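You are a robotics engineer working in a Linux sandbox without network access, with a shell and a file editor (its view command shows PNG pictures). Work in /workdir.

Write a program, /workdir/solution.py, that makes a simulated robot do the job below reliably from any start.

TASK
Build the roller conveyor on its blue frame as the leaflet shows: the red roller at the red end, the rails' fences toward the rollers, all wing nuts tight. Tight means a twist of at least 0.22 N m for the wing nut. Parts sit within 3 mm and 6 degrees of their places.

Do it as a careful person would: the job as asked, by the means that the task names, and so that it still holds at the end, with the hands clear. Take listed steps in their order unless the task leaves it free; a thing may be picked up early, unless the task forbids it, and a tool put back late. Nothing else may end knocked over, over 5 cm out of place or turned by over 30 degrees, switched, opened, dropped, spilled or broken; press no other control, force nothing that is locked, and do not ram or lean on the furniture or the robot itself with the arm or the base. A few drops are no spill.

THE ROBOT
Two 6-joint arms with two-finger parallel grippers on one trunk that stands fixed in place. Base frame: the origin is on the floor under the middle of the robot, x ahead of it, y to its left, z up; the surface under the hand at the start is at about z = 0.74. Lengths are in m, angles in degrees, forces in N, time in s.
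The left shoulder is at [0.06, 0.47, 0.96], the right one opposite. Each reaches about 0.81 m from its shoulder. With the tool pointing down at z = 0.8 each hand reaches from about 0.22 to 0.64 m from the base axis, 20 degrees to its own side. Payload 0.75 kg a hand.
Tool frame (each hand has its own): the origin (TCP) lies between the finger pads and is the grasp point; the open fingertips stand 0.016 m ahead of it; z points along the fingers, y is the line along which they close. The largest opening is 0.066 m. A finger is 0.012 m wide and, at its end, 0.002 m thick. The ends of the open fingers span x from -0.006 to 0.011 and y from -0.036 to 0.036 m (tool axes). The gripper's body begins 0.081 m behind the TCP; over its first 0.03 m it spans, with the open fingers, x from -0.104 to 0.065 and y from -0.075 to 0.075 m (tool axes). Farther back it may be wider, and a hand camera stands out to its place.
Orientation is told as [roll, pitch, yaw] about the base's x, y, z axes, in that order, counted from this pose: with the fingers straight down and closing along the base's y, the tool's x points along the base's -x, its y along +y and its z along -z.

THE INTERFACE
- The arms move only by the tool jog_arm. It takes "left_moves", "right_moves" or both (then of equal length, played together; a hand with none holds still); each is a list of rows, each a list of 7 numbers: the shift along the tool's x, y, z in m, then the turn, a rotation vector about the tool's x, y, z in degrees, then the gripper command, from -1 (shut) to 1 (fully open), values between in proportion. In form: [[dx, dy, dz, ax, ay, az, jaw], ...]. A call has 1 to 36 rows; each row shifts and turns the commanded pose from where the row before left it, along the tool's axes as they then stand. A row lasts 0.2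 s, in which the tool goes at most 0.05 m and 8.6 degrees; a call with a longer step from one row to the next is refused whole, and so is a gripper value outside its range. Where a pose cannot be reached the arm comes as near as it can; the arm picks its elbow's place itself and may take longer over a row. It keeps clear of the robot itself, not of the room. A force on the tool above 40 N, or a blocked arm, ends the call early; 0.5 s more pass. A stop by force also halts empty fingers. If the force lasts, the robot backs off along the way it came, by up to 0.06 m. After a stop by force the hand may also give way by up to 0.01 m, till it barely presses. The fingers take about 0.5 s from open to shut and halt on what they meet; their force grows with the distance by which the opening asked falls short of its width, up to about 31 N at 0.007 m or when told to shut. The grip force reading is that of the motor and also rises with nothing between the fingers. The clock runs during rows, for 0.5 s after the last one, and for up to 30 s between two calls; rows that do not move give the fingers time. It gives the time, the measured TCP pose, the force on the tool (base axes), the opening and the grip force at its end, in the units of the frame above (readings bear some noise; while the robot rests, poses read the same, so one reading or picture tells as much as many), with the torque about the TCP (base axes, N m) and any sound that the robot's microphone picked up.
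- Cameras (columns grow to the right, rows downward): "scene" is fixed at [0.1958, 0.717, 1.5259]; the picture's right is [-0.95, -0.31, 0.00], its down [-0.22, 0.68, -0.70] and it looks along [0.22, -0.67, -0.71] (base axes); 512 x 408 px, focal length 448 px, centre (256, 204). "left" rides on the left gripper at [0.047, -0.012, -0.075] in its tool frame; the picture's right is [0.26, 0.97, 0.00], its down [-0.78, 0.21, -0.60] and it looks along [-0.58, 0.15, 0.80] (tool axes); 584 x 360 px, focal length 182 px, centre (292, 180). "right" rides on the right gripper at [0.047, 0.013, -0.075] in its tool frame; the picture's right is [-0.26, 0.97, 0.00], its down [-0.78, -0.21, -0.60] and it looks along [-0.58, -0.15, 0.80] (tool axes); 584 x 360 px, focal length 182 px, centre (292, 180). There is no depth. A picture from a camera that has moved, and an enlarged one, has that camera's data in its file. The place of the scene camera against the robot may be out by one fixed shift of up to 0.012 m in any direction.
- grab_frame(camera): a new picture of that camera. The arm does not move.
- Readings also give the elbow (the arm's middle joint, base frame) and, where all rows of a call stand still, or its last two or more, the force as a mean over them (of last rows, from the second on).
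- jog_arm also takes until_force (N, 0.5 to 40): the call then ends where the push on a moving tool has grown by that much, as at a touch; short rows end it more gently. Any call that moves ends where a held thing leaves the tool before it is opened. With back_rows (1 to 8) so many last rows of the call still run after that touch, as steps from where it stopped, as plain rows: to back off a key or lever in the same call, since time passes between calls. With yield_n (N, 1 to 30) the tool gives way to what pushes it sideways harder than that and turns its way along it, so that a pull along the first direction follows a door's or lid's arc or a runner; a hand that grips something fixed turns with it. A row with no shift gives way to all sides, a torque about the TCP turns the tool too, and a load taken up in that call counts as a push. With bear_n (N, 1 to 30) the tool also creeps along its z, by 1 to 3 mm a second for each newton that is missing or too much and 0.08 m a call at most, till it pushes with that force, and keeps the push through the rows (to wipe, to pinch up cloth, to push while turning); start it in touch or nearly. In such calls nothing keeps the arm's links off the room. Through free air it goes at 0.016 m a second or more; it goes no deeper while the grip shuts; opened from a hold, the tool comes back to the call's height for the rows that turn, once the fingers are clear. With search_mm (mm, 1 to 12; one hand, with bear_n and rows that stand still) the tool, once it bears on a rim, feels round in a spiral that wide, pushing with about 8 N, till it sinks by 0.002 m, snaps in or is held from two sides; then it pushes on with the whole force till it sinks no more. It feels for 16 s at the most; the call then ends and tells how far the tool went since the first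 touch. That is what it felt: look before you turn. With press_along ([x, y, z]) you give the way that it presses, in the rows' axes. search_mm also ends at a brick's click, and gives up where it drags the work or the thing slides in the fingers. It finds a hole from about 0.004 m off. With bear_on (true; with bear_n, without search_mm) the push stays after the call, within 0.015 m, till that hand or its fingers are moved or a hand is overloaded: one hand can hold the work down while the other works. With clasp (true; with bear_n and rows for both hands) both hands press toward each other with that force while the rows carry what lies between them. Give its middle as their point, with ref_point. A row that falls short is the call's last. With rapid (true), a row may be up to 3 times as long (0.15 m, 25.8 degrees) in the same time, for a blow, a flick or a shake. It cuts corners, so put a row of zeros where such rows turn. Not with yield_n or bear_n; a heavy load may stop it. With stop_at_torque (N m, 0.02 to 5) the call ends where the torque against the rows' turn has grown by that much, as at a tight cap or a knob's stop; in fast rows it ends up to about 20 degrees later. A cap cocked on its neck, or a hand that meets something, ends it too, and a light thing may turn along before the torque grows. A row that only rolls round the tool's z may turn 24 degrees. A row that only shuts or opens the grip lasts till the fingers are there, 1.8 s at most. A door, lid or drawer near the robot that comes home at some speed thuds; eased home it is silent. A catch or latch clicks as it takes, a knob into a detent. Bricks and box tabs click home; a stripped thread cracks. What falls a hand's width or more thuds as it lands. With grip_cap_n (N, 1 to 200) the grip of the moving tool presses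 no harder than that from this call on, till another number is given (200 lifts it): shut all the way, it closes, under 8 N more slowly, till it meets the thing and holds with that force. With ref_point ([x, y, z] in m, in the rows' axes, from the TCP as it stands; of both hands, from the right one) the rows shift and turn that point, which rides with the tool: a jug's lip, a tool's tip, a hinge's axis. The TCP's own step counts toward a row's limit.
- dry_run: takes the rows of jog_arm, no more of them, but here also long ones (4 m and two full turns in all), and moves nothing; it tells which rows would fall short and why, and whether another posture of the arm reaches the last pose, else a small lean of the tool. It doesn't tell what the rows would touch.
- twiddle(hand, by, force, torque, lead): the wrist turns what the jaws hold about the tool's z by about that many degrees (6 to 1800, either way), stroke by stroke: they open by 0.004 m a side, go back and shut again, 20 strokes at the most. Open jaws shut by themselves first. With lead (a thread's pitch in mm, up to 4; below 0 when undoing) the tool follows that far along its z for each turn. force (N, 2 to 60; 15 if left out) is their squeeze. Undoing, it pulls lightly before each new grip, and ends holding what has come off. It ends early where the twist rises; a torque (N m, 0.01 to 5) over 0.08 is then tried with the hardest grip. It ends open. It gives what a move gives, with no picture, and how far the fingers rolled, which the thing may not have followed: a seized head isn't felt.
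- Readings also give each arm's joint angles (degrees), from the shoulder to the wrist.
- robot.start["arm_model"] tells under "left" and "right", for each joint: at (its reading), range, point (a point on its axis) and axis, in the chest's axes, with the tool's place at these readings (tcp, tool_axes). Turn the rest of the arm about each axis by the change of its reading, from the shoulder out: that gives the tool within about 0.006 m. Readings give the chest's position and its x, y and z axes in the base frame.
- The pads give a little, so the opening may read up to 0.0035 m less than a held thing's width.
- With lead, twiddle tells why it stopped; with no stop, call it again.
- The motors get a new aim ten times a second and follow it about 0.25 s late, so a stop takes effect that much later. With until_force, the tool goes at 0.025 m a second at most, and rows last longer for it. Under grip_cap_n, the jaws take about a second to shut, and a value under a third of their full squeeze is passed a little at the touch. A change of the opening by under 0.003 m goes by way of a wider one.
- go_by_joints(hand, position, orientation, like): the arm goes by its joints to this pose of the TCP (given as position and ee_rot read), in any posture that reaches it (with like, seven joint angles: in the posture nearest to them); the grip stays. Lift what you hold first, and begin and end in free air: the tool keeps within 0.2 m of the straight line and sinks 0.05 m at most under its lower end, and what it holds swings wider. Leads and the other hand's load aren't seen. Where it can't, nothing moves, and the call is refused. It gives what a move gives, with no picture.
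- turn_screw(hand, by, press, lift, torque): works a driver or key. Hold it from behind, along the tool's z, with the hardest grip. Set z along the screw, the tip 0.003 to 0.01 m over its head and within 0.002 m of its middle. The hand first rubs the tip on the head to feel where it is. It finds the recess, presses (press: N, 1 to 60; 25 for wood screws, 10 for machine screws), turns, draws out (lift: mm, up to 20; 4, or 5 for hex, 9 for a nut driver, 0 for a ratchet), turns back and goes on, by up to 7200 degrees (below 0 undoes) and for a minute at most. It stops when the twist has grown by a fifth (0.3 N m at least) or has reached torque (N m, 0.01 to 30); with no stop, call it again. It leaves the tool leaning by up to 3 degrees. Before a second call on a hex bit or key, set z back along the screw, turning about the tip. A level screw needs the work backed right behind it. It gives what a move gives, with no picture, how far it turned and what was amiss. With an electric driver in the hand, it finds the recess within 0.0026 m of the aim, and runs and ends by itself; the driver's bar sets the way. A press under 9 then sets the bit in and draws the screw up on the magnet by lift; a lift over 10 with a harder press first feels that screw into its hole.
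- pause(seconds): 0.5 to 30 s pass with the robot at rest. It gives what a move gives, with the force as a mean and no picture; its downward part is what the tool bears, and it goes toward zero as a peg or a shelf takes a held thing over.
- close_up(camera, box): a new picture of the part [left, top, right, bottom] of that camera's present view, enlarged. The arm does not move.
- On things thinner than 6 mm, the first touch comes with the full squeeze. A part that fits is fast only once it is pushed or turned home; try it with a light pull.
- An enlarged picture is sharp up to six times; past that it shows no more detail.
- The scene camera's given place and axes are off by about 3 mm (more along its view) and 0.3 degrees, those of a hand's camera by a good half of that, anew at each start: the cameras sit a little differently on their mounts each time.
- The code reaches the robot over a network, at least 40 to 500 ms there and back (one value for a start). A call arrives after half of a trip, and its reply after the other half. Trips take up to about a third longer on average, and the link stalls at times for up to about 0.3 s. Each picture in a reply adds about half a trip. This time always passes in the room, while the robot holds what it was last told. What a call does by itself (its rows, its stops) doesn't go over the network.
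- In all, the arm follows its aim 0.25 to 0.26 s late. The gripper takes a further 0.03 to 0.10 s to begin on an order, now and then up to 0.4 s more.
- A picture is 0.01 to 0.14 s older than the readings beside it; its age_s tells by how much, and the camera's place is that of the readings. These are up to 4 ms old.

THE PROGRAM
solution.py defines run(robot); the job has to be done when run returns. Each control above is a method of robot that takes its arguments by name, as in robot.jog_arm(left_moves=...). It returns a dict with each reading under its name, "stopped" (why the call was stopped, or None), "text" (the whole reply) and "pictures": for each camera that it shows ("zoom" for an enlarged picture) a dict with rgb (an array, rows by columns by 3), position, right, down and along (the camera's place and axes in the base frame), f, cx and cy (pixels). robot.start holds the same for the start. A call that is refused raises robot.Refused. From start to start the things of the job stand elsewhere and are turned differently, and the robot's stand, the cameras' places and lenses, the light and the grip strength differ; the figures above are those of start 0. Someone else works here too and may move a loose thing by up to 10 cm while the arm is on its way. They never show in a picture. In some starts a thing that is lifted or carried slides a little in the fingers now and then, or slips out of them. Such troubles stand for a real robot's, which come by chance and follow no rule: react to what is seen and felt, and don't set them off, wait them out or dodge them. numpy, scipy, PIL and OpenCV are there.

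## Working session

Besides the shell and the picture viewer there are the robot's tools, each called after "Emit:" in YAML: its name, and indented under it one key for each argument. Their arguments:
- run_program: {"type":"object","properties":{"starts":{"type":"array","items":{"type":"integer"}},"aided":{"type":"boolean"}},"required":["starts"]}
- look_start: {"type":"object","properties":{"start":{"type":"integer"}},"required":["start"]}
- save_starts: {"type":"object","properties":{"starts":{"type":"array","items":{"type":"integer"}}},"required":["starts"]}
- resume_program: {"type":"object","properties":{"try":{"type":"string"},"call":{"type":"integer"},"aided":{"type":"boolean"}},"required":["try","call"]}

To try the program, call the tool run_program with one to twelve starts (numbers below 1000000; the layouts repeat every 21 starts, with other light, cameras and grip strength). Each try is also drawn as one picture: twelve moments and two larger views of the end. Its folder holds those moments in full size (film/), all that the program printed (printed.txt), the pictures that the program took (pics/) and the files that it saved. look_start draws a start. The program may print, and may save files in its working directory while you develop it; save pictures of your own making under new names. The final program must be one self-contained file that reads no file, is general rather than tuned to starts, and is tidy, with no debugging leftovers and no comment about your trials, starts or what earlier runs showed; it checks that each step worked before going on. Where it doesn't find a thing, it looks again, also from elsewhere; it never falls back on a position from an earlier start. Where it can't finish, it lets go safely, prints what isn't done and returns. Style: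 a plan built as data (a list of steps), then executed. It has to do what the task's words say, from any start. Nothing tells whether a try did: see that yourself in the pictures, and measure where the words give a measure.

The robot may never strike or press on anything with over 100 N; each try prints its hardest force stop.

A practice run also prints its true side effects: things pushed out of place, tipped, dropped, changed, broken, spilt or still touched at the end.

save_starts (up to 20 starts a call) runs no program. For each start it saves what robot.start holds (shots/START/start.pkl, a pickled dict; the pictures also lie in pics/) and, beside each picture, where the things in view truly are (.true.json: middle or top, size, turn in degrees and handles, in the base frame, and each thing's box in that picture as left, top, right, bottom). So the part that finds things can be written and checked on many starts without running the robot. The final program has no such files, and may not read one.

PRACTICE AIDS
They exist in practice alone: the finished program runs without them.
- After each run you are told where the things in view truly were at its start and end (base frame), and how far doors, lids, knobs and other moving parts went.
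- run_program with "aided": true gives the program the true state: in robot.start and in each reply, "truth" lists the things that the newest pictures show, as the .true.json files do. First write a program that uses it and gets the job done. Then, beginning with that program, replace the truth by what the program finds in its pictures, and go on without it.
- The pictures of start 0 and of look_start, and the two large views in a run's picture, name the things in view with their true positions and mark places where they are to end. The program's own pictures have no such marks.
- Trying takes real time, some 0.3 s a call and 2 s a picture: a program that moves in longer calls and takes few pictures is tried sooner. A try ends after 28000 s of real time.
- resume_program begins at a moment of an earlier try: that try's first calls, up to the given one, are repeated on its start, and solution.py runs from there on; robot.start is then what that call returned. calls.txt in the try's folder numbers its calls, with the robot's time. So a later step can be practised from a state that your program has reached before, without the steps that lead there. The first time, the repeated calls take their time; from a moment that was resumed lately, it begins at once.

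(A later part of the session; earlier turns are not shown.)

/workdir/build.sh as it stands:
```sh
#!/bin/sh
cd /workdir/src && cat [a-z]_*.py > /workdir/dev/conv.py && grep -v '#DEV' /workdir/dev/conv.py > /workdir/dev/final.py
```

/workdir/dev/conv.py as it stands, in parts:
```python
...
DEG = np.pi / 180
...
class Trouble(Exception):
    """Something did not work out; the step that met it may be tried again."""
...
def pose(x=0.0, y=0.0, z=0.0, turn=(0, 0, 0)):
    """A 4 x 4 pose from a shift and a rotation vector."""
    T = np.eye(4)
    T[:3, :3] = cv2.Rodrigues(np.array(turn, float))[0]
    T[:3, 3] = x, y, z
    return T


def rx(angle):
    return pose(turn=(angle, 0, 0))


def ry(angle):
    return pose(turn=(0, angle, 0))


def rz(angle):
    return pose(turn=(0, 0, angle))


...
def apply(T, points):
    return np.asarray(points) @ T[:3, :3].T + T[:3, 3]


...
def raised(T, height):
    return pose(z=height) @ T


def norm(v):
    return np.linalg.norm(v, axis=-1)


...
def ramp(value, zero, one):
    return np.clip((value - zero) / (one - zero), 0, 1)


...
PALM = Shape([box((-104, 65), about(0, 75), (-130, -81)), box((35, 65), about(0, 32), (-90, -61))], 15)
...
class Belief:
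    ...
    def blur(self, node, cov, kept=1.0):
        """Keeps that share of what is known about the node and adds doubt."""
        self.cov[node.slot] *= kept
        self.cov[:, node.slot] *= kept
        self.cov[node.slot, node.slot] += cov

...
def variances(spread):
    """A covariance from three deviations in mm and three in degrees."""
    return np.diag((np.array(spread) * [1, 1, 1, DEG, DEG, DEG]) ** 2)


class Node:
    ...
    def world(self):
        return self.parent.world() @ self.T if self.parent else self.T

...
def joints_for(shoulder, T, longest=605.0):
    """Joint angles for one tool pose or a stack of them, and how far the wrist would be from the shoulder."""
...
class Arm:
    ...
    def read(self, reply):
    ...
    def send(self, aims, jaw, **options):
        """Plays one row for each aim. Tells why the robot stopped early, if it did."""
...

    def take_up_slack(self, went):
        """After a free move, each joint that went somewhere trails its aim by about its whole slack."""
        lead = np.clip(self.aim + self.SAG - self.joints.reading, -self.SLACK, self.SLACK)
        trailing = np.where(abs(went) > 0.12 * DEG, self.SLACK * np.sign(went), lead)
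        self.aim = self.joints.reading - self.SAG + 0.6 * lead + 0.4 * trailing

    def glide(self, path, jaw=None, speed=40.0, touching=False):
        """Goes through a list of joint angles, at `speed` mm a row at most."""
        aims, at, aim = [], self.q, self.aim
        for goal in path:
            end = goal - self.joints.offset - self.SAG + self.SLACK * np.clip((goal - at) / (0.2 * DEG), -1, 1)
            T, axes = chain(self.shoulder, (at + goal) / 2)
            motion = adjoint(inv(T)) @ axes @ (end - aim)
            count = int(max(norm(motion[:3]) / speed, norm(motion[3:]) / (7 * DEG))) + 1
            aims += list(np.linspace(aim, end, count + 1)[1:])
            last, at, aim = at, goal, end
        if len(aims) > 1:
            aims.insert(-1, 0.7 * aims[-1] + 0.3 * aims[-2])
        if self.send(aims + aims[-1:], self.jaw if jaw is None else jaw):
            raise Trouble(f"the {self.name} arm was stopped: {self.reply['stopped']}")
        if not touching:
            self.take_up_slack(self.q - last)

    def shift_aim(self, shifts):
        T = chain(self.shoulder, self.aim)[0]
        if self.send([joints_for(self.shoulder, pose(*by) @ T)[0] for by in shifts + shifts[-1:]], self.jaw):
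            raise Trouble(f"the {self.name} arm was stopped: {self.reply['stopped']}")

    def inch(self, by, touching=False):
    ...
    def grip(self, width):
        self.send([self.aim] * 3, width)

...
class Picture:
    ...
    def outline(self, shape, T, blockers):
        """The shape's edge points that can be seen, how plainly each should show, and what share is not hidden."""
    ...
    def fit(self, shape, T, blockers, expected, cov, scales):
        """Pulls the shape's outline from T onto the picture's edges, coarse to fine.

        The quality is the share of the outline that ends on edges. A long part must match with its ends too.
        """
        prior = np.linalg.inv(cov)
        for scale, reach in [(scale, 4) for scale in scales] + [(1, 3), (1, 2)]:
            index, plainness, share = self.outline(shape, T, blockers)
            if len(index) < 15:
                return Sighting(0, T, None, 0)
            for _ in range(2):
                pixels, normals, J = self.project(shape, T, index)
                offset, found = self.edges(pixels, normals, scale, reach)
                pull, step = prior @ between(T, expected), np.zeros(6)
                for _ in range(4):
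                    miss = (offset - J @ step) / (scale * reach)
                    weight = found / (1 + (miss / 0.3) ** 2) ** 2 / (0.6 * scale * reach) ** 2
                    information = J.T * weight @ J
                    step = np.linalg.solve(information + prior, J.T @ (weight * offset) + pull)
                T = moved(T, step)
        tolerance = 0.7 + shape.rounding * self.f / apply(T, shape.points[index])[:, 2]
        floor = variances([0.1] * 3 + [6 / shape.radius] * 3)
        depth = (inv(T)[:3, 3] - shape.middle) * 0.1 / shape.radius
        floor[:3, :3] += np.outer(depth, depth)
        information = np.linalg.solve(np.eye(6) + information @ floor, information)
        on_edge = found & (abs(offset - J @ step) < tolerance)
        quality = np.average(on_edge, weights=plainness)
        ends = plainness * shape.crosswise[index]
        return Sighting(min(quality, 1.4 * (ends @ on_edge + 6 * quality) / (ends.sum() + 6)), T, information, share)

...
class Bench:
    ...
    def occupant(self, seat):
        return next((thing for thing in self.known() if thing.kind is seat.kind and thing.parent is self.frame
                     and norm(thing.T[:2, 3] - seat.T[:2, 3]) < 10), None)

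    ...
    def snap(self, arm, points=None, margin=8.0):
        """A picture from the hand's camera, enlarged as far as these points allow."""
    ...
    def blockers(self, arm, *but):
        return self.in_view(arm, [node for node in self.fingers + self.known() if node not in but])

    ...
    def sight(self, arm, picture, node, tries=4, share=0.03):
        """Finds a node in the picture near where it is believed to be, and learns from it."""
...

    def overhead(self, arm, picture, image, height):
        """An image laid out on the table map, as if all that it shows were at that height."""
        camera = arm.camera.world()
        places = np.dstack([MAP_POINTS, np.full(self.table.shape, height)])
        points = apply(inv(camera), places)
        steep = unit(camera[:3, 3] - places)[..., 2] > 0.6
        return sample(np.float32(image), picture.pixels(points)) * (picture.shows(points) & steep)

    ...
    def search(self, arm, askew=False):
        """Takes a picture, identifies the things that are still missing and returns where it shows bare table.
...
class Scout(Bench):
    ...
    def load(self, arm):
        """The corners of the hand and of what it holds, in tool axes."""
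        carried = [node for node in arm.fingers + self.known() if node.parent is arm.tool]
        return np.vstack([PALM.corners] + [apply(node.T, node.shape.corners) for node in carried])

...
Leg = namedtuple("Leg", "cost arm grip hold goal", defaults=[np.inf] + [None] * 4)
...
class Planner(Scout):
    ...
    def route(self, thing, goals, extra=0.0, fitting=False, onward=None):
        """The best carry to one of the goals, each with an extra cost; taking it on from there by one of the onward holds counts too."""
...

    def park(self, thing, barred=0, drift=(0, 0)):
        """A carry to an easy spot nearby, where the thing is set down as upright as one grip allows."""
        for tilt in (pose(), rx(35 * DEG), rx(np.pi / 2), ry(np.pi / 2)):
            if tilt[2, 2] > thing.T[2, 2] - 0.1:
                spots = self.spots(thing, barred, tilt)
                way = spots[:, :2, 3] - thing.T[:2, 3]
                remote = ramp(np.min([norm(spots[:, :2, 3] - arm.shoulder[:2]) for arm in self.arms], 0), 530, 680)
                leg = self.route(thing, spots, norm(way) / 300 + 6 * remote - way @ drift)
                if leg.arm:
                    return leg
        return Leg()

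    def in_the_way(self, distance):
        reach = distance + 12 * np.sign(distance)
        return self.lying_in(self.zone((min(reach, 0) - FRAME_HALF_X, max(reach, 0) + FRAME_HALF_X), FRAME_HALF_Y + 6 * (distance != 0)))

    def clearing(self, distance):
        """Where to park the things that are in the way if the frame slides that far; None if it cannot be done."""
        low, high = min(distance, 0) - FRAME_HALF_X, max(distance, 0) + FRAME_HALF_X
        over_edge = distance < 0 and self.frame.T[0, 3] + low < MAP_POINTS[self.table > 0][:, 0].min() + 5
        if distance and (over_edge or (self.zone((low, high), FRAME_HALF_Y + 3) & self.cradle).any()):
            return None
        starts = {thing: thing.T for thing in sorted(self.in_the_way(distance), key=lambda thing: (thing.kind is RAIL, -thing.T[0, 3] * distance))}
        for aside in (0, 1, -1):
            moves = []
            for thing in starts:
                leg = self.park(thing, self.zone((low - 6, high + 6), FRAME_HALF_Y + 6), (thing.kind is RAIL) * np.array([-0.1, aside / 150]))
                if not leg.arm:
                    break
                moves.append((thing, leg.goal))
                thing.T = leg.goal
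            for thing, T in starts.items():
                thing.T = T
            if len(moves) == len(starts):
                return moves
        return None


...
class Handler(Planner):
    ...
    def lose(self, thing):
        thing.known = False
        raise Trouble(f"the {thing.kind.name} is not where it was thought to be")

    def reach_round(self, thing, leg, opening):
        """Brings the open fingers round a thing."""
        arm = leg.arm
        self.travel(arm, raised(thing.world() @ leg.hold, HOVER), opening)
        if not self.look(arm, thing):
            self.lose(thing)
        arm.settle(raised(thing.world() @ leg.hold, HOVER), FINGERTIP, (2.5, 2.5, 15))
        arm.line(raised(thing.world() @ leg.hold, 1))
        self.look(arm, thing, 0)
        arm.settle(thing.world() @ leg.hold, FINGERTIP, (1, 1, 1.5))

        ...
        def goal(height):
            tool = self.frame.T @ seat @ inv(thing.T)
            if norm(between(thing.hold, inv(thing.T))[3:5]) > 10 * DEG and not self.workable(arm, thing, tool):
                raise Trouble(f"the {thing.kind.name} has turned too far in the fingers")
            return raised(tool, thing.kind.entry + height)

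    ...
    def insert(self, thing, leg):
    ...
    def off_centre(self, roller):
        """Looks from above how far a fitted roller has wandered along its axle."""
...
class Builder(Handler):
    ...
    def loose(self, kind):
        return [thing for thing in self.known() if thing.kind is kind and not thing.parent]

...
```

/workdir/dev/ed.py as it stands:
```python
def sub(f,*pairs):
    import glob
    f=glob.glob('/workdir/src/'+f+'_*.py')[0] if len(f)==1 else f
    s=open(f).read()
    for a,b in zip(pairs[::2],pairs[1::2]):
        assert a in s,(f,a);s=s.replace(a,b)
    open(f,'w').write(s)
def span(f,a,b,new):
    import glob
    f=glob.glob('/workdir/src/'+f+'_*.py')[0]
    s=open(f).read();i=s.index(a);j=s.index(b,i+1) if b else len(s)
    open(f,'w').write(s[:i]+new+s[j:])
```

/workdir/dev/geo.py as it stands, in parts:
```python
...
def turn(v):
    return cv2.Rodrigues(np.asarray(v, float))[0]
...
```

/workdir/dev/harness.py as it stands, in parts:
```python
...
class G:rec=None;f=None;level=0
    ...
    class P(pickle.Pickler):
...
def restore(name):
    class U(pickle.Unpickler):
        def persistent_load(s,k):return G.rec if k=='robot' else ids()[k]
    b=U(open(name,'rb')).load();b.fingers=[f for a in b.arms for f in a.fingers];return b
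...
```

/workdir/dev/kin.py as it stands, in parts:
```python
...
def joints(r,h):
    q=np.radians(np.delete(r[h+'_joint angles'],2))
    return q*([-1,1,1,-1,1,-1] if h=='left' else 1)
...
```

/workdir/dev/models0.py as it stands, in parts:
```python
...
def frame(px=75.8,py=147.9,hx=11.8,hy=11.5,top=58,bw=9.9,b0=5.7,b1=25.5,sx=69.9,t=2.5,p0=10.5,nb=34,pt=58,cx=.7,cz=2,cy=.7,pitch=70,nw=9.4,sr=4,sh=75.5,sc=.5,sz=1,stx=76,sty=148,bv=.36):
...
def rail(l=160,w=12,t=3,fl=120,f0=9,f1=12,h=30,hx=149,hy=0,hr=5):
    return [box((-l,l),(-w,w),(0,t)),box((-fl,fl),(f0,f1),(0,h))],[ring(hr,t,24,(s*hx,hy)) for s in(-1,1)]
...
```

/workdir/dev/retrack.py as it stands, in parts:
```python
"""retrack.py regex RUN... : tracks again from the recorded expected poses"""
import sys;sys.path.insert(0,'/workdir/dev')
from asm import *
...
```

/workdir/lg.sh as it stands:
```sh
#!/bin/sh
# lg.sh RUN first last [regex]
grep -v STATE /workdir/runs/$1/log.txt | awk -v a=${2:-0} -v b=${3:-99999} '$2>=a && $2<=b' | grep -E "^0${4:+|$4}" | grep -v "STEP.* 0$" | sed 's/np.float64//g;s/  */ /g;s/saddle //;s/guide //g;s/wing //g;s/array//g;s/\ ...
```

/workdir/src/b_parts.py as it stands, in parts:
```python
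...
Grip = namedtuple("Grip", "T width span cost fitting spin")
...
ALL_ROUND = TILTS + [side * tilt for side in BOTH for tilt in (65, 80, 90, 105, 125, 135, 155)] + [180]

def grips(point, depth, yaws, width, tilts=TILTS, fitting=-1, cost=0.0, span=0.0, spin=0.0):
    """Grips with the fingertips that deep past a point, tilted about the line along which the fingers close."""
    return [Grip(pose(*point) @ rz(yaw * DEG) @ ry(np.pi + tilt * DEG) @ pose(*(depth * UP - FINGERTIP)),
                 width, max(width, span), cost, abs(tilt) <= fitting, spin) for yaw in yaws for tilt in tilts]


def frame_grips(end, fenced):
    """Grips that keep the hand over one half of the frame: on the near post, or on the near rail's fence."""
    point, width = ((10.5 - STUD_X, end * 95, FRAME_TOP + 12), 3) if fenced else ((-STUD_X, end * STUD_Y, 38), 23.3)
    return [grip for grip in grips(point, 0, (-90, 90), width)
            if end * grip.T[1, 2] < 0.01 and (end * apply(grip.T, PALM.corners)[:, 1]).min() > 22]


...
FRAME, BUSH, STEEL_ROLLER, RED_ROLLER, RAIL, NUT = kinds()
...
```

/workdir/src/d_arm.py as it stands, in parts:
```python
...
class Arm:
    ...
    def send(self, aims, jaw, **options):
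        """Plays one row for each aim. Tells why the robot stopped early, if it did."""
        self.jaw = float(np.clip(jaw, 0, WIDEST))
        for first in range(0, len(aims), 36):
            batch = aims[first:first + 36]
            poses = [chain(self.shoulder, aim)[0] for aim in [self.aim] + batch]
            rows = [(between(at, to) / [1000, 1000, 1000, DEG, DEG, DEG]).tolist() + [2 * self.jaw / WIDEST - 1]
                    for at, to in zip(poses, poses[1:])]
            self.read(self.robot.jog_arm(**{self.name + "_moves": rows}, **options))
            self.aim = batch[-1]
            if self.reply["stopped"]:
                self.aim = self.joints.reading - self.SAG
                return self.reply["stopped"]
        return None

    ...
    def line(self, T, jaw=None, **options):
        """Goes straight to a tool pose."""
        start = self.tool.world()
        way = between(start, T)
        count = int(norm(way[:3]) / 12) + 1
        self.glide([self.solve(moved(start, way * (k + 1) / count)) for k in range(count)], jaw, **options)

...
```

Emit:
run_program:
  starts: [71]
  aided: true

```text
start 71: the program ran to its end; ended at 37 s after 150 calls; force stops 0; side effects: none; picture: runs/026_start71/film.png
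truly, at the start (base frame, m): saddle bush middle [0.504, -0.032, 0.754], turned -68.0 degrees; saddle bush middle [0.409, -0.045, 0.754], turned -23.0 degrees; saddle bush middle [0.571, -0.064, 0.754], turned 125.0 degrees; saddle bush middle [0.321, -0.183, 0.754], turned 159.0 degrees; saddle bush middle [0.295, -0.234, 0.754], turned -84.0 degrees; saddle bush middle [0.469, -0.218, 0.754], turned 129.0 degrees; saddle bush middle [0.586, 0.136, 0.754], turned -90.0 degrees; saddle bush middle [0.475, -0.175, 0.754], turned -180.0 degrees; steel roller middle [0.282, 0.435, 0.775], turned 4.0 degrees; steel roller middle [0.498, 0.449, 0.775], turned 4.0 degrees; steel roller middle [0.426, 0.444, 0.775], turned 4.0 degrees; brake roller middle [0.354, 0.44, 0.775], turned 4.0 degrees; guide rail middle [0.326, 0.112, 0.755], turned -89.0 degrees; guide rail middle [0.257, 0.11, 0.755], turned 90.0 degrees; wing nut middle [0.369, -0.109, 0.75], turned 157.0 degrees; wing nut middle [0.489, -0.076, 0.75], turned 178.0 degrees
truly, at the end (base frame, m): saddle bush middle [0.504, -0.032, 0.754], turned -68.0 degrees; saddle bush middle [0.409, -0.045, 0.754], turned -23.0 degrees; saddle bush middle [0.571, -0.064, 0.754], turned 125.0 degrees; saddle bush middle [0.321, -0.183, 0.754], turned 159.0 degrees; saddle bush middle [0.295, -0.234, 0.754], turned -84.0 degrees; saddle bush middle [0.469, -0.218, 0.754], turned 129.0 degrees; saddle bush middle [0.586, 0.136, 0.754], turned -90.0 degrees; saddle bush middle [0.475, -0.175, 0.754], turned -180.0 degrees; steel roller middle [0.282, 0.435, 0.775], turned 4.0 degrees; steel roller middle [0.498, 0.449, 0.775], turned 4.0 degrees; steel roller middle [0.426, 0.444, 0.775], turned 4.0 degrees; brake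 roller middle [0.354, 0.44, 0.775], turned 4.0 degrees; guide rail middle [0.326, 0.112, 0.755], turned -89.0 degrees; guide rail middle [0.257, 0.11, 0.755], turned 90.0 degrees; wing nut middle [0.369, -0.109, 0.75], turned 157.0 degrees; wing nut middle [0.489, -0.076, 0.75], turned 178.0 degrees
right hand would fall short: row 23, 24, 25, 26, 27, 28, 29, 30, 31, 32, 33, 34, 35 (row 23: the arm would meet the robot's body; short by 0.007 m and 0.0 degrees; no clear posture reaches the last pose from here)
{'name': 'wing nut', 'centre': [0.489, -0.076, 0.75], 'size': [0.039, 0.017, 0.02], 'yaw': 178.0, 'tilt': 0, 'foot_top_z': [0.74, 0.76]}
```

```bash
cd /workdir && export OMP_NUM_THREADS=1 OPENBLAS_NUM_THREADS=1; python - <<'E'
import sys,re;sys.path.insert(0,'dev')
from harness import *
R=[]
for name,y,z,yaw,tilt,Ts,t in pickle.load(open('runs/026_start71/probe.pkl','rb')):
    side=1 if name=='left' else -1
    m=re.search(r'\(row (\d+): (.*?); short by ([\d.]+)',t)
    if not m:R.append((abs(y),y*side,z,yaw,tilt,'ok'));continue
    T=pose(x=float(m[3])*1000)@Ts[int(m[1])-1];P=apply(T,PALM.corners[:8]);k=P[:,0].argmin()
    W=T[:3,3]-200*T[:3,2]
    if 'body' in m[2]:R.append((abs(y),y*side,z,yaw,tilt,'x %d palm %s wrist %s'%(T[0,3],P[k].round(),W.round())))
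R.sort(key=lambda r:(r[3],r[1]))
for r in R:
    if r[3] in(0,90,180,270) and r[-1]!='ok':print('y %4d z %3d yaw %3d tilt %3d %s'%r[1:])
print([int(r[1]) for r in R if r[-1]=='ok'])
E
```

```text
y   50 z  20 yaw   0 tilt  20 x 185 palm [ 152. -126.  118.] wrist [253. -51. 208.]
y   55 z  20 yaw   0 tilt   0 x 202 palm [137. -19. 150.] wrist [202.  56. 220.]
y   85 z  90 yaw   0 tilt  20 x 189 palm [156.  10. 188.] wrist [257.  85. 278.]
y  102 z  90 yaw   0 tilt   0 x 186 palm [121.  28. 220.] wrist [186. 103. 290.]
y  118 z  20 yaw   0 tilt  35 x 185 palm [ 178. -193.  124.] wrist [ 300. -118.  184.]
y  120 z  90 yaw   0 tilt -20 x 186 palm [ 80.  46. 190.] wrist [118. 121. 278.]
y  153 z  20 yaw   0 tilt -35 x 275 palm [ 147. -229.   89.] wrist [ 160. -154.  184.]
y  159 z  20 yaw   0 tilt  35 x 185 palm [ 178. -235.  124.] wrist [ 300. -160.  184.]
y  179 z  20 yaw   0 tilt   0 x 212 palm [ 147. -254.  150.] wrist [ 212. -179.  220.]
y  190 z  20 yaw   0 tilt   0 x 215 palm [ 150. -265.  150.] wrist [ 215. -190.  220.]
y  229 z  20 yaw   0 tilt -35 x 275 palm [ 147. -305.   89.] wrist [ 160. -230.  184.]
y  246 z  20 yaw   0 tilt   0 x 230 palm [165. 171. 150.] wrist [230. 246. 220.]
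y  247 z  20 yaw   0 tilt   0 x 230 palm [165. 172. 150.] wrist [230. 247. 220.]
y  267 z  20 yaw   0 tilt  35 x 183 palm [ 176. -342.  124.] wrist [ 298. -267.  184.]
y -101 z  90 yaw  90 tilt -35 x 216 palm [141. 112. 256.] wrist [216. -13. 254.]
y   16 z  90 yaw  90 tilt -35 x 218 palm [143.  -6. 256.] wrist [ 218. -131.  254.]
y   36 z  90 yaw  90 tilt -20 x 216 palm [141.  90. 248.] wrist [216. -32. 278.]
y   73 z  90 yaw  90 tilt  20 x 215 palm [140. 216. 177.] wrist [215. 142. 278.]
y  111 z  90 yaw  90 tilt  20 x 216 palm [141.  31. 177.] wrist [216. -43. 278.]
y  125 z  90 yaw  90 tilt   0 x 215 palm [140. -22. 220.] wrist [ 215. -126.  290.]
y  134 z  90 yaw  90 tilt -20 x 218 palm [143. -81. 248.] wrist [ 218. -203.  278.]
y  143 z  90 yaw  90 tilt   0 x 215 palm [140. -40. 220.] wrist [ 215. -144.  290.]
y  174 z  90 yaw  90 tilt   0 x 216 palm [141. -71. 220.] wrist [ 216. -175.  290.]
y  182 z  90 yaw  90 tilt  20 x 217 palm [142. 324. 177.] wrist [217. 250. 278.]
y  225 z  90 yaw  90 tilt  35 x 218 palm [143. -65. 137.] wrist [ 218. -110.  254.]
y  227 z  90 yaw  90 tilt -20 x 218 palm [ 143. -174.  248.] wrist [ 218. -296.  278.]
y  251 z  20 yaw  90 tilt  35 x 250 palm [175. -92.  67.] wrist [ 250. -137.  184.]
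y  271 z  20 yaw  90 tilt  35 x 250 palm [ 175. -112.   67.] wrist [ 250. -157.  184.]
y  298 z  20 yaw  90 tilt   0 x 242 palm [167. 403. 150.] wrist [242. 299. 220.]
y   -1 z  90 yaw 180 tilt   0 x 182 palm [ 78. -74. 220.] wrist [182.   1. 290.]
y    3 z  90 yaw 180 tilt   0 x 182 palm [ 78. -78. 220.] wrist [182.  -3. 290.]
y   40 z  20 yaw 180 tilt -20 x 182 palm [ 112. -115.  132.] wrist [250. -40. 208.]
y   52 z  20 yaw 180 tilt   0 x 201 palm [ 97. -23. 150.] wrist [201.  52. 220.]
y   54 z  20 yaw 180 tilt  35 x 336 palm [ 176. -130.   67.] wrist [221. -55. 184.]
y  101 z  90 yaw 180 tilt  35 x 185 palm [  25. -177.  137.] wrist [  70. -102.  254.]
y  156 z  20 yaw 180 tilt -20 x 182 palm [ 112. -231.  132.] wrist [ 250. -156.  208.]
y  183 z  90 yaw 180 tilt   0 x 182 palm [  78. -259.  220.] wrist [ 182. -184.  290.]
y  184 z  20 yaw 180 tilt   0 x 201 palm [ 97. 110. 150.] wrist [201. 185. 220.]
y  200 z  90 yaw 180 tilt   0 x 182 palm [  78. -275.  220.] wrist [ 182. -200.  290.]
y  205 z  20 yaw 180 tilt   0 x 201 palm [ 97. 131. 150.] wrist [201. 206. 220.]
y  209 z  20 yaw 180 tilt  35 x 335 palm [ 175. -284.   67.] wrist [ 220. -209.  184.]
y  229 z  20 yaw 180 tilt   0 x 201 palm [ 97. 154. 150.] wrist [201. 229. 220.]
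y  241 z  20 yaw 180 tilt  20 x 320 palm [178. 167. 107.] wrist [252. 242. 208.]
y  293 z  20 yaw 180 tilt -20 x 182 palm [ 112. -369.  132.] wrist [ 250. -294.  208.]
y -119 z  90 yaw 270 tilt -35 x 217 palm [ 142. -130.  256.] wrist [217.  -5. 254.]
y  -68 z  90 yaw 270 tilt  20 x 214 palm [139. -74. 177.] wrist [214.   0. 278.]
y  -47 z  90 yaw 270 tilt  35 x 216 palm [ 141. -112.  137.] wrist [216. -67. 254.]
y  -44 z  20 yaw 270 tilt   0 x 235 palm [160. -59. 150.] wrist [235.  45. 220.]
y  -30 z  20 yaw 270 tilt   0 x 234 palm [ 159. -135.  150.] wrist [234. -31. 220.]
y   22 z  90 yaw 270 tilt -20 x 216 palm [141. -76. 248.] wrist [216.  46. 278.]
y   35 z  90 yaw 270 tilt -20 x 216 palm [141. -17. 248.] wrist [216. 104. 278.]
y   78 z  90 yaw 270 tilt   0 x 215 palm [140. -25. 220.] wrist [215.  79. 290.]
y   84 z  90 yaw 270 tilt -35 x 218 palm [143.  74. 256.] wrist [218. 199. 254.]
y   86 z  90 yaw 270 tilt   0 x 215 palm [ 140. -191.  220.] wrist [215. -87. 290.]
y  122 z  20 yaw 270 tilt  35 x 249 palm [174. -38.  67.] wrist [249.   7. 184.]
y  155 z  90 yaw 270 tilt   0 x 215 palm [ 140. -259.  220.] wrist [ 215. -155.  290.]
y  160 z  20 yaw 270 tilt   0 x 235 palm [ 160. -265.  150.] wrist [ 235. -161.  220.]
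y  193 z  90 yaw 270 tilt -20 x 218 palm [ 143. -247.  248.] wrist [ 218. -125.  278.]
y  231 z  90 yaw 270 tilt  20 x 218 palm [ 143. -374.  177.] wrist [ 218. -300.  278.]
y  275 z  20 yaw 270 tilt   0 x 235 palm [160. 171. 150.] wrist [235. 275. 220.]
y  297 z  90 yaw 270 tilt   0 x 217 palm [ 142. -401.  220.] wrist [ 217. -297.  290.]
[118, 183, 197, 214, 252, 256, 256, 278, 286, 73, -93, -34, 5, 23, 39, 40, 62, 83, 97, 111, 119, 134, 161, 212, 220, 223, 223, 140, -44, 57, 67, 93, 157, 223, 252, 212, 91, 63, 74, 129, 139, 147, 162, 164, 209, 236, 243, 247, 281, 70, 117, 191, 78]
```

```bash
cd /workdir && W=150 ./lg.sh 025_start54 1400 9999 "centre|see .* roller|gripped" | grep -v "see frame" | tail -75; grep -h "slipped out" runs/02[1-5]*/log.txt | wc -l; grep  "slipped out" runs/02[1-5]*/log.txt | cut -c1-100
```

```text
1404 2444s off red roller [-1.83 -104.71 49.78]
1407 2448s see red roller q 1.00 sh 0.50 chi 3 [-0.5 -1 0.1] [0 -0.2 -0 ]
1407 2448s off steel roller [-0.41 -35.7 49.49]
1410 2450s see red roller q 0.96 sh 0.43 chi 3 [2.1 0.9 -0.1] [-0.1 -0 0.1]
1410 2450s off steel roller [-1.57 34.46 49.17]
1413 2453s see red roller q 0.85 sh 0.40 chi 1 [0.7 0.4 -0.1] [-0 0.1 -0.1]
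1413 2453s off steel roller [-0.49 104.73 49.28]
1416 2458s see red roller q 0.97 sh 0.65 chi 1 [0.5 0.1 0.8] [0 -0 -0]
1419 2462s see red roller q 0.85 sh 0.74 chi 0 [0.2 0.1 0.1] [-0 0 -0]
1422 2467s gripped 39.20 23.00
1423 2469s centre [-2.07 -104.84 50.31] [-10.3 -7.9 1 ]
1424 2470s centre [-1.13 -104.69 50.19] [-11.5 -9.3 1.8]
1425 2471s centre [0.38 -104.56 50.3 ] [-13.4 -10.5 2.2]
1429 2486s see red roller q 0.94 sh 0.84 chi 1 [1.1 -0.1 0.6] [-0 0.2 0.1]
1433 2492s see red roller q 0.82 sh 0.72 chi 1 [-0.2 0.1 0 ] [-0 0.2 0 ]
1436 2496s gripped 39.40 22.80
1437 2498s centre [-2 34.66 49.64] [-2.8 2.5 3.1]
1438 2500s centre [-2.02 34.75 49.73] [-11.7 15.2 1 ]
1439 2501s centre [-1.9 34.66 49.73] [-13.5 16.5 1.9]
1440 2502s centre [-0.32 34.6 49.54] [-15.3 17.9 3 ]
1446 2518s see red roller q 0.86 sh 0.83 chi 3 [-1.3 -0.6 0 ] [-0 -0.1 0.2]
1446 2518s off red roller [1.44 -104.25 50.18]
1449 2521s see red roller q 0.98 sh 0.48 chi 1 [-0.2 0.1 0.5] [-0 0.1 0 ]
1449 2521s off steel roller [-0.46 -35.56 49.67]
1452 2524s see red roller q 0.99 sh 0.44 chi 3 [0.5 1.2 -0 ] [-0.1 -0.1 -0 ]
1452 2524s off steel roller [-0.02 34.03 49.51]
1455 2526s see red roller q 0.90 sh 0.40 chi 0 [0.2 0.1 0.1] [-0 0 -0]
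1455 2526s off steel roller [-0.61 104.74 49.32]
1458 2532s see red roller q 0.75 sh 0.69 chi 1 [0.3 -0.1 0.6] [-0 -0.1 0.3]
1461 2536s see red roller q 0.83 sh 0.77 chi 2 [0.2 0.3 -0.4] [-0.1 0.1 0 ]
1465 2542s gripped 39.60 22.50
1466 2544s centre [1.25 -104.34 50.36] [-11.2 -9.4 1 ]
1467 2545s centre [1.27 -104.37 50.34] [-1.6 -1.8 0.6]
1468 2546s centre [1.22 -104.39 50.23] [10.1 6.2 2 ]
1469 2548s centre [1.24 -104.28 50.25] [10.6 6 2.5]
1470 2549s centre [0.87 -104.49 50.23] [10.9 7.1 0.8]
1471 2550s centre [-0.05 -105.07 50.21] [12 6.8 0.6]
1476 2555s see red roller q 0.93 sh 0.83 chi 4 [-1.1 1 0.2] [0 -0 -0.1]
1476 2555s off red roller [1.32 -105.1 50.39]
1479 2558s see red roller q 0.97 sh 0.51 chi 1 [-0.1 0.1 0.4] [-0.1 0.1 0 ]
1479 2558s off steel roller [-0.46 -35.43 49.82]
1482 2561s see red roller q 0.99 sh 0.43 chi 1 [0.3 0.2 0.3] [-0 -0 -0]
1482 2561s off steel roller [-0.06 33.94 49.61]
1485 2564s see red roller q 0.86 sh 0.40 chi 0 [0.1 0.1 0 ] [-0 0 -0]
1485 2564s off steel roller [-0.61 104.63 49.31]
1487 2568s see red roller q 0.77 sh 0.75 chi 1 [0.5 0.4 0.6] [-0 0 -0.1]
1489 2571s see red roller q 0.83 sh 0.78 chi 3 [0 0.1 -0.6] [-0.1 0.1 -0 ]
1492 2575s gripped 39.30 23.10
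1493 2577s centre [1.38 -105.81 50.74] [-5.5 -4.1 -0.3]
1494 2578s centre [1.59 -105.72 50.64] [3.5 2.6 0.3]
1495 2580s centre [1.61 -105.64 50.42] [10.4 5.8 2.5]
1496 2581s centre [1.68 -105.68 50.41] [10.1 6.8 1.4]
1497 2582s centre [0.6 -105.84 50.3 ] [11.6 7.3 0.9]
1502 2587s see red roller q 0.91 sh 0.83 chi 1 [-1.2 -0.2 0.2] [0 -0 0]
1502 2587s off red roller [1.38 -105.25 50.52]
1505 2590s see red roller q 0.98 sh 0.48 chi 0 [-0.3 -0.2 0.2] [-0 0.1 0 ]
1505 2590s off steel roller [-0.66 -35.48 49.88]
1508 2594s see red roller q 0.99 sh 0.43 chi 1 [0.2 0.2 0.3] [0 -0 -0]
1508 2594s off steel roller [-0 33.92 49.72]
1511 2596s see red roller q 0.86 sh 0.40 chi 0 [0 0 0.1] [-0 0 -0]
1511 2596s off steel roller [-0.61 104.66 49.34]
1514 2602s see red roller q 0.78 sh 0.74 chi 0 [0.4 0.3 0.4] [-0 -0 0]
1516 2604s see red roller q 0.86 sh 0.76 chi 1 [0.1 0.2 -0.4] [-0.1 0 -0 ]
1520 2610s gripped 39.50 23.30
1521 2612s centre [0.79 -105.86 50.87] [-7.8 -3.8 0.5]
1522 2613s TROUBLE a roller does not stay midway between its bushes
1522 2613s STEP 24 centre the rollers between their bushes 1
1528 2620s see red roller q 0.96 sh 0.82 chi 1 [-0.9 -0.3 0.1] [0 -0 0.1]
1528 2620s off red roller [0.91 -105.32 50.74]
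1531 2623s see red roller q 0.97 sh 0.50 chi 1 [-0 0.1 0.4] [-0 0.1 0 ]
1531 2623s off steel roller [-0.58 -35.42 49.98]
1534 2626s see red roller q 0.99 sh 0.44 chi 1 [0.5 0.3 0.2] [-0 -0 0]
1534 2626s off steel roller [-0.28 33.83 49.81]
1537 2629s see red roller q 0.82 sh 0.40 chi 0 [-0 0.3 0.1] [-0 0 0]
1537 2629s off steel roller [-0.4 104.59 49.37]
2
runs/021_start14/log.txt:0 1389 2182s TROUBLE the wing nut has slipped out
runs/025_start53/log.txt:0 881 1279s TROUBLE the guide rail has slipped out
```

```bash
cd /workdir && export OMP_NUM_THREADS=1 OPENBLAS_NUM_THREADS=1
cat > /tmp/e.py <<'E'
import sys;sys.path.insert(0,'/workdir/dev')
from ed import *
sub('d','''            if self.reply["stopped"]:
                self.aim = self.joints.reading - self.SAG
                return''','''            if self.reply["stopped"] or "out of reach" in self.reply["text"]:
                self.aim = self.joints.reading - self.SAG
                return''')
sub('h','''        over_edge = distance < 0 and self.frame.T[0, 3] + low < MAP_POINTS[self.table > 0][:, 0].min() + 5
        if distance and (over_edge or''','''        too_near = distance < 0 and self.frame.T[0, 3] + low < max(MAP_POINTS[self.table > 0][:, 0].min() + 5, TRUNK_FRONT + 56)
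        if distance and (too_near or''')
sub('j','''        for _ in range(4):
            strays = [seat for seat in ROLLER_SEATS if self.off_centre(self.occupant(seat)) > 1.3]''','''        for allowed in (1.4, 1.8, 2, 2.2):
            strays = [seat for seat in ROLLER_SEATS if self.off_centre(self.occupant(seat)) > allowed]''')
sub('f','''    def overhead(self''','''    def look_at_end(self, arm, rail):
        """Seen along its length, a rail looks alike wherever it has slid to; only a close picture of its end tells."""
        index = arm.whole_view.outline(rail.shape, inv(arm.camera.world()) @ rail.world(), self.blockers(arm, rail))[0]
        points = rail.shape.points[index]
        end = max((points[side * points[:, 0] > STUD_Y - 15] for side in BOTH), key=len)
        self.belief.blur(rail, variances((3, 0, 0, 0, 0, 0)))
        return len(end) < 30 or self.sight(arm, self.snap(arm, apply(rail.world(), end)), rail)

    def overhead(self''')
sub('i','''        arm.line(raised(thing.world() @ leg.hold, 1))
''','''        if thing.kind is RAIL and not self.look_at_end(arm, thing):
            self.lose(thing)
        arm.line(raised(thing.world() @ leg.hold, 1))
''')
E
python /tmp/e.py; sed -n '/def send/,/return None/p' src/d_arm.py
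```

```text
    def send(self, aims, jaw, **options):
        """Plays one row for each aim. Tells why the robot stopped early, if it did."""
        self.jaw = float(np.clip(jaw, 0, WIDEST))
        for first in range(0, len(aims), 36):
            batch = aims[first:first + 36]
            poses = [chain(self.shoulder, aim)[0] for aim in [self.aim] + batch]
            rows = [(between(at, to) / [1000, 1000, 1000, DEG, DEG, DEG]).tolist() + [2 * self.jaw / WIDEST - 1]
                    for at, to in zip(poses, poses[1:])]
            self.read(self.robot.jog_arm(**{self.name + "_moves": rows}, **options))
            self.aim = batch[-1]
            if self.reply["stopped"] or "out of reach" in self.reply["text"]:
                self.aim = self.joints.reading - self.SAG
                return self.reply["stopped"]
        return None
```

```bash
cd /workdir && export OMP_NUM_THREADS=1 OPENBLAS_NUM_THREADS=1; cat > /tmp/e.py <<'E'
import sys,re;sys.path.insert(0,'/workdir/dev')
from ed import *
sub('d','''            if self.reply["stopped"] or "out of reach" in self.reply["text"]:
                self.aim = self.joints.reading - self.SAG
                return self.reply["stopped"]
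''','''            if self.reply["stopped"] or "out of reach" in self.reply["text"]:
                self.aim = self.joints.reading - self.SAG
                return self.reply["stopped"] or "out of reach"
''','''        if self.send(aims + aims[-1:], self.jaw if jaw is None else jaw):
            raise Trouble(f"the {self.name} arm was stopped: {self.reply['stopped']}")
''','''        self.play(aims, self.jaw if jaw is None else jaw)
''','''        if self.send([joints_for(self.shoulder, pose(*by) @ T)[0] for by in shifts + shifts[-1:]], self.jaw):
            raise Trouble(f"the {self.name} arm was stopped: {self.reply['stopped']}")
''','''        self.play([joints_for(self.shoulder, pose(*by) @ T)[0] for by in shifts], self.jaw)
''','''    def take_up_slack(''','''    def play(self, aims, jaw):
        reason = self.send(aims + aims[-1:], jaw)
        if reason:
            raise Trouble(f"the {self.name} arm was stopped: {reason}")

    def take_up_slack(''')
s=open('/workdir/src/b_parts.py').read()
s=re.sub(r'grips\(\((.*?)\), ',r'grips(pose(\1), ',s);open('/workdir/src/b_parts.py','w').write(s)
sub('b','def grips(point,','def grips(place,','Grip(pose(*point) @ rz','Grip(place @ rz','grips(point, 0,','grips(pose(*point), 0,','that deep past a point','that deep past a place',
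'''               + grips(pose(0, 0, 11), 0, (75, 90, 105), 37, ALL_ROUND, cost=2, span=39, spin=8), 3.5)''',
'''               + grips(pose(0, 0, 11), 0, (75, 90, 105), 37, far, cost=2.5, span=39, spin=8)
               + grips(ry(35 * DEG) @ pose(3.5, 0, 18.5), 3, (-90, 90), 9, ALL_ROUND, cost=1.5)
               + grips(pose(0, -8, 5.3) @ rx(np.pi / 2), 5.5, (0, 180), 10.6, cost=1.5), 3.5)''')
span('h','    def park(','    def in_the_way','''    def park(self, thing, barred=0, drift=(0, 0)):
        """A carry to an easy spot nearby. A fallen thing is stood up there, or nearly so, or else laid down such that
        the next grip can do that."""
        def carry(tilt, cost=0.0, onward=None):
            spots = self.spots(thing, barred, tilt)
            way = spots[:, :2, 3] - thing.T[:2, 3]
            remote = ramp(np.min([norm(spots[:, :2, 3] - arm.shoulder[:2]) for arm in self.arms], 0), 530, 680)
            return self.route(thing, spots, cost + norm(way) / 300 + 6 * remote - way @ drift, onward=onward)

        legs = [carry(pose())]
        if thing.T[2, 2] < 0.9 and thing.shape is not RED_ROLLER.shape:
            righting = [Leg(grip.cost + 1, arm, grip, grip.T) for arm, grip in product(self.arms, thing.kind.grips)
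                        if 0.3 < -grip.T[2, 2] < 0.6]
            legs += [carry(turn(28 * DEG), 0.5) for turn in (rx, ry)]
            legs += [carry(rest, 0.5, righting) for rest in thing.kind.rests if abs(rest[2, 2]) < 0.1]
        return min(legs, key=lambda leg: leg.cost)

''')
E
python /tmp/e.py; ./build.sh; cat > dev/fallen.py <<'E'
"""fallen.py : plans the righting of fallen parts offline"""
import sys;sys.path.insert(0,'/workdir/dev')
from dry import *
G.level=-1;rng=np.random.default_rng(int(sys.argv[2]));kind={'nut':NUT,'bush':BUSH}[sys.argv[1]]
for n in range(12):
    b=restore('/workdir/runs/025_start%d/state_%d.pkl'%([43,47,54,71][n%4],16 if kind is NUT else 3));b.__class__=Dry;b.txt='';b.shown=1
    th=b.loose(kind)[rng.integers(4)];k=1+n%3;th.T=pose(*th.T[:2,3])@rz(rng.uniform(0,6.28))@kind.rests[k];t=time.time();out=f'{th.T[:2,3].round()} rest {k}:'
    for _ in range(4):
        leg=b.park(th)
        if not leg.arm:out+=' NONE';break
        out+=' | %s c%.1f w%.0f lean %.0f/%.0f up %.2f at %s'%(leg.arm.name[0],leg.cost,leg.grip.width,np.arccos(-(th.T@leg.hold)[2,2])/DEG,np.arccos(-(leg.goal@leg.hold)[2,2])/DEG,leg.goal[2,2],leg.goal[:2,3].round())
        th.T=leg.goal
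        if th.T[2,2]>.8:break
    print('%.0fs'%(time.time()-t),out,flush=True)
E
(python dev/fallen.py nut 0 > /tmp/d1.txt 2>&1 & python dev/fallen.py bush 0 > /tmp/d2.txt 2>&1; wait); cat /tmp/d1.txt /tmp/d2.txt
```

```text
3s [534. 220.] rest 1: | l c5.1 w11 lean 5/5 up 0.00 at [516. 222.] | l c4.7 w9 lean 33/34 up 0.88 at [516. 222.]
2s [428. 166.] rest 2: | l c5.5 w11 lean 5/5 up 0.00 at [390. 168.] | l c4.9 w9 lean 20/43 up 0.88 at [444. 168.]
2s [408. 167.] rest 3: | l c7.3 w11 lean 39/5 up 0.00 at [426. 168.] | l c4.6 w9 lean 33/34 up 0.88 at [426. 168.]
3s [ 492. -135.] rest 1: | r c5.1 w11 lean 0/0 up 0.00 at [ 480. -156.] | r c4.6 w9 lean 33/34 up 0.88 at [ 480. -156.]
4s [ 309. -254.] rest 2: | r c5.1 w11 lean 0/0 up 0.00 at [ 300. -246.] | r c5.0 w11 lean 0/0 up 0.00 at [ 300. -246.] | r c5.0 w11 lean 0/0 up 0.00 at [ 300. -246.] | r c5.0 w11 lean 0/0 up 0.00 at [ 300. -246.]
2s [428. 166.] rest 3: | l c6.9 w11 lean 34/10 up 0.00 at [444. 168.] | l c5.4 w9 lean 33/34 up 0.88 at [354. 168.]
2s [ 410. -347.] rest 1: | r c5.1 w11 lean 0/0 up 0.00 at [ 408. -354.] | r c4.6 w9 lean 20/43 up 0.88 at [ 408. -354.]
2s [ 362. -110.] rest 2: | r c4.6 w9 lean 33/34 up 0.88 at [ 354. -102.]
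1s [353. 275.] rest 3: NONE
3s [317. 204.] rest 1: | l c5.6 w11 lean 0/0 up 0.00 at [300. 186.] | l c5.6 w9 lean 38/32 up 0.88 at [300. 222.]
3s [354. 186.] rest 2: | l c5.1 w11 lean 0/0 up 0.00 at [372. 204.] | l c4.6 w9 lean 33/34 up 0.88 at [372. 204.]
2s [ 492. -135.] rest 3: | r c6.8 w11 lean 37/0 up 0.00 at [ 462. -138.] | r c4.7 w9 lean 20/43 up 0.88 at [ 444. -156.]
2s [ 629. -196.] rest 1: | r c4.7 w26 lean 15/15 up 0.00 at [ 516. -246.] | r c2.6 w26 lean 0/0 up 0.00 at [ 516. -246.] | r c2.6 w26 lean 0/0 up 0.00 at [ 516. -246.] | r c2.6 w26 lean 0/0 up 0.00 at [ 516. -246.]
2s [ 441. -328.] rest 2: | r c2.3 w14 lean 0/0 up 0.00 at [ 426. -336.] | r c2.2 w14 lean 0/0 up 0.00 at [ 426. -336.] | r c2.2 w14 lean 0/0 up 0.00 at [ 426. -336.] | r c2.2 w14 lean 0/0 up 0.00 at [ 426. -336.]
2s [ 461. -337.] rest 3: | r c6.9 w14 lean 45/45 up 0.00 at [ 462. -336.] | r c2.2 w14 lean 0/0 up 0.00 at [ 462. -336.] | r c2.2 w14 lean 0/0 up 0.00 at [ 462. -336.] | r c2.2 w14 lean 0/0 up 0.00 at [ 462. -336.]
2s [ 468. -175.] rest 1: | r c2.8 w26 lean 0/0 up 0.00 at [ 444. -174.] | r c2.7 w26 lean 0/0 up 0.00 at [ 444. -174.] | r c2.7 w26 lean 0/0 up 0.00 at [ 444. -174.] | r c2.7 w26 lean 0/0 up 0.00 at [ 444. -174.]
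3s [ 426. -168.] rest 2: | r c2.3 w14 lean 0/0 up 0.00 at [ 426. -174.] | r c2.3 w14 lean 0/0 up 0.00 at [ 426. -174.] | r c2.3 w14 lean 0/0 up 0.00 at [ 426. -174.] | r c2.3 w14 lean 0/0 up 0.00 at [ 426. -174.]
2s [ 441. -328.] rest 3: | r c7.6 w26 lean 45/45 up 0.00 at [ 426. -354.] | r c2.8 w26 lean 0/0 up 0.00 at [ 426. -354.] | r c2.8 w26 lean 0/0 up 0.00 at [ 426. -354.] | r c2.8 w26 lean 0/0 up 0.00 at [ 426. -354.]
1s [ 673. -360.] rest 1: | r c3.3 w26 lean 25/37 up 0.88 at [ 570. -372.]
3s [ 462. -217.] rest 2: | r c2.4 w14 lean 0/0 up 0.00 at [ 408. -192.] | r c2.3 w14 lean 0/0 up 0.00 at [ 408. -192.] | r c2.3 w14 lean 0/0 up 0.00 at [ 408. -192.] | r c2.3 w14 lean 0/0 up 0.00 at [ 408. -192.]
4s [ 437. -264.] rest 3: | r c7.3 w26 lean 45/45 up 0.00 at [ 444. -264.] | r c2.6 w26 lean 0/0 up 0.00 at [ 444. -264.] | r c2.6 w26 lean 0/0 up 0.00 at [ 444. -264.] | r c2.6 w26 lean 0/0 up 0.00 at [ 444. -264.]
2s [ 456. -380.] rest 1: | r c3.2 w26 lean 0/0 up 0.00 at [ 444. -390.] | r c2.7 w26 lean 0/0 up 0.00 at [ 444. -390.] | r c2.7 w26 lean 0/0 up 0.00 at [ 444. -390.] | r c2.7 w26 lean 0/0 up 0.00 at [ 444. -390.]
1s [ 644. -250.] rest 2: NONE
1s [ 468. -175.] rest 3: NONE
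```

```bash
cd /workdir && export OMP_NUM_THREADS=1 OPENBLAS_NUM_THREADS=1; cat > /tmp/e.py <<'E'
import sys,re;sys.path.insert(0,'/workdir/dev')
from ed import *
span('h','            righting = [Leg','        return min(legs, key','''            legs += [carry(turn(28 * DEG), 0.5) for turn in (rx, ry)]
            for rest in thing.kind.rests[1:]:
                tilt = np.arccos(rest[2, 2])
                righting = [Leg(grip.cost, arm, grip, grip.T) for arm, grip in product(self.arms, thing.kind.grips)
                            if 17 * DEG < tilt - np.arccos(-grip.T[2, 2]) < 47 * DEG]
                legs.append(carry(rest, 2.5 * tilt, righting))
''')
E
python /tmp/e.py; ./build.sh; sed -i 's/range(12)/range(21)/' dev/fallen.py; (python dev/fallen.py nut 0 > /tmp/d1.txt 2>&1 & python dev/fallen.py bush 0 > /tmp/d2.txt 2>&1; wait); cat /tmp/d1.txt /tmp/d2.txt | sed 's/at \[[^]]*\]//g;s/lean //g'
```

```text
11s [534. 220.] rest 1: | l c7.6 w11 5/5 up 0.00  | l c4.7 w9 33/34 up 0.88 
9s [428. 166.] rest 2: | l c7.9 w11 5/5 up 0.00  | l c6.1 w9 20/43 up 0.88 
9s [408. 167.] rest 3: | l c9.7 w11 39/5 up 0.00  | l c4.6 w9 33/34 up 0.88 
7s [ 492. -135.] rest 1: | r c5.5 w37 40/24 up 0.88 
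33s [ 309. -254.] rest 2: | r c7.5 w11 0/0 up 0.00  | r c7.5 w11 0/0 up 0.00  | r c7.5 w11 0/0 up 0.00  | r c7.5 w11 0/0 up 0.00 
6s [428. 166.] rest 3: | l c9.4 w11 34/10 up 0.00  | l c5.2 w9 20/43 up 0.88 
11s [ 410. -347.] rest 1: | r c7.5 w11 0/0 up 0.00  | r c4.6 w9 20/43 up 0.88 
7s [ 362. -110.] rest 2: | r c4.6 w9 33/34 up 0.88 
1s [353. 275.] rest 3: NONE
8s [317. 204.] rest 1: | l c8.0 w11 0/0 up 0.00  | l c5.9 w9 43/31 up 0.88 
12s [354. 186.] rest 2: | l c7.5 w11 0/0 up 0.00  | l c4.6 w9 33/34 up 0.88 
7s [ 492. -135.] rest 3: | r c9.2 w11 37/0 up 0.00  | r c4.7 w9 20/43 up 0.88 
6s [ 540. -315.] rest 1: | r c5.3 w9 20/43 up 0.88 
6s [ 395. -387.] rest 2: | r c5.5 w9 20/43 up 0.88 
7s [408. 167.] rest 3: | l c10.9 w11 47/20 up 0.00  | l c4.6 w9 33/34 up 0.88 
5s [ 492. -135.] rest 1: | r c4.7 w9 20/43 up 0.88 
6s [353. 275.] rest 2: | l c4.6 w9 33/34 up 0.88 
1s [428. 166.] rest 3: NONE
14s [354. 186.] rest 1: | l c7.5 w11 0/0 up 0.00  | l c5.5 w37 40/24 up 0.88 
9s [ 362. -110.] rest 2: | r c4.7 w9 33/34 up 0.88 
9s [534. 220.] rest 3: | l c8.9 w11 35/5 up 0.00  | l c4.7 w9 33/34 up 0.88 
2s [ 629. -196.] rest 1: | r c7.1 w26 15/15 up 0.00  | r c3.0 w26 25/37 up 0.88 
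1s [ 441. -328.] rest 2: | r c2.9 w14 25/37 up 0.88 
4s [ 461. -337.] rest 3: | r c8.6 w14 0/0 up -1.00  | r c8.6 w14 0/0 up -1.00  | r c8.6 w14 0/0 up -1.00  | r c8.6 w14 0/0 up -1.00 
2s [ 468. -175.] rest 1: | r c5.2 w26 0/0 up 0.00  | r c3.0 w26 25/37 up 0.88 
1s [ 426. -168.] rest 2: | r c2.8 w14 25/37 up 0.88 
8s [ 441. -328.] rest 3: | r c8.6 w14 0/0 up -1.00  | r c8.6 w14 0/0 up -1.00  | r c8.6 w14 0/0 up -1.00  | r c8.6 w14 0/0 up -1.00 
1s [ 673. -360.] rest 1: | r c3.3 w26 25/37 up 0.88 
2s [ 462. -217.] rest 2: | r c3.3 w14 25/37 up 0.88 
4s [ 437. -264.] rest 3: | r c8.6 w14 0/0 up -1.00  | r c8.6 w14 0/0 up -1.00  | r c8.6 w14 0/0 up -1.00  | r c8.6 w14 0/0 up -1.00 
1s [ 456. -380.] rest 1: | r c4.8 w26 10/52 up 0.88 
0s [ 644. -250.] rest 2: NONE
3s [ 468. -175.] rest 3: | r c8.6 w14 0/0 up -1.00  | r c8.6 w14 0/0 up -1.00  | r c8.6 w14 0/0 up -1.00  | r c8.6 w14 0/0 up -1.00 
3s [ 612. -129.] rest 1: | r c8.5 w26 35/35 up -0.00  | r c3.1 w26 25/37 up 0.88 
1s [ 627. -366.] rest 2: | r c5.4 w14 15/15 up 0.00  | r c2.8 w14 25/37 up 0.88 
4s [ 461. -337.] rest 3: | r c8.6 w14 0/0 up -1.00  | r c8.6 w14 0/0 up -1.00  | r c8.6 w14 0/0 up -1.00  | r c8.6 w14 0/0 up -1.00 
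1s [ 468. -175.] rest 1: | r c3.7 w26 25/37 up 0.88 
1s [ 437. -264.] rest 2: | r c2.9 w14 25/37 up 0.88 
8s [ 441. -328.] rest 3: | r c8.6 w14 0/0 up -1.00  | r c8.6 w14 0/0 up -1.00  | r c8.6 w14 0/0 up -1.00  | r c8.6 w14 0/0 up -1.00 
1s [ 644. -250.] rest 1: | r c3.3 w26 25/37 up 0.88 
1s [ 462. -217.] rest 2: | r c3.0 w14 25/37 up 0.88 
6s [ 629. -196.] rest 3: | r c10.6 w26 25/25 up -1.00  | r c8.6 w14 0/0 up -1.00  | r c8.6 w14 0/0 up -1.00  | r c8.6 w14 0/0 up -1.00 
```

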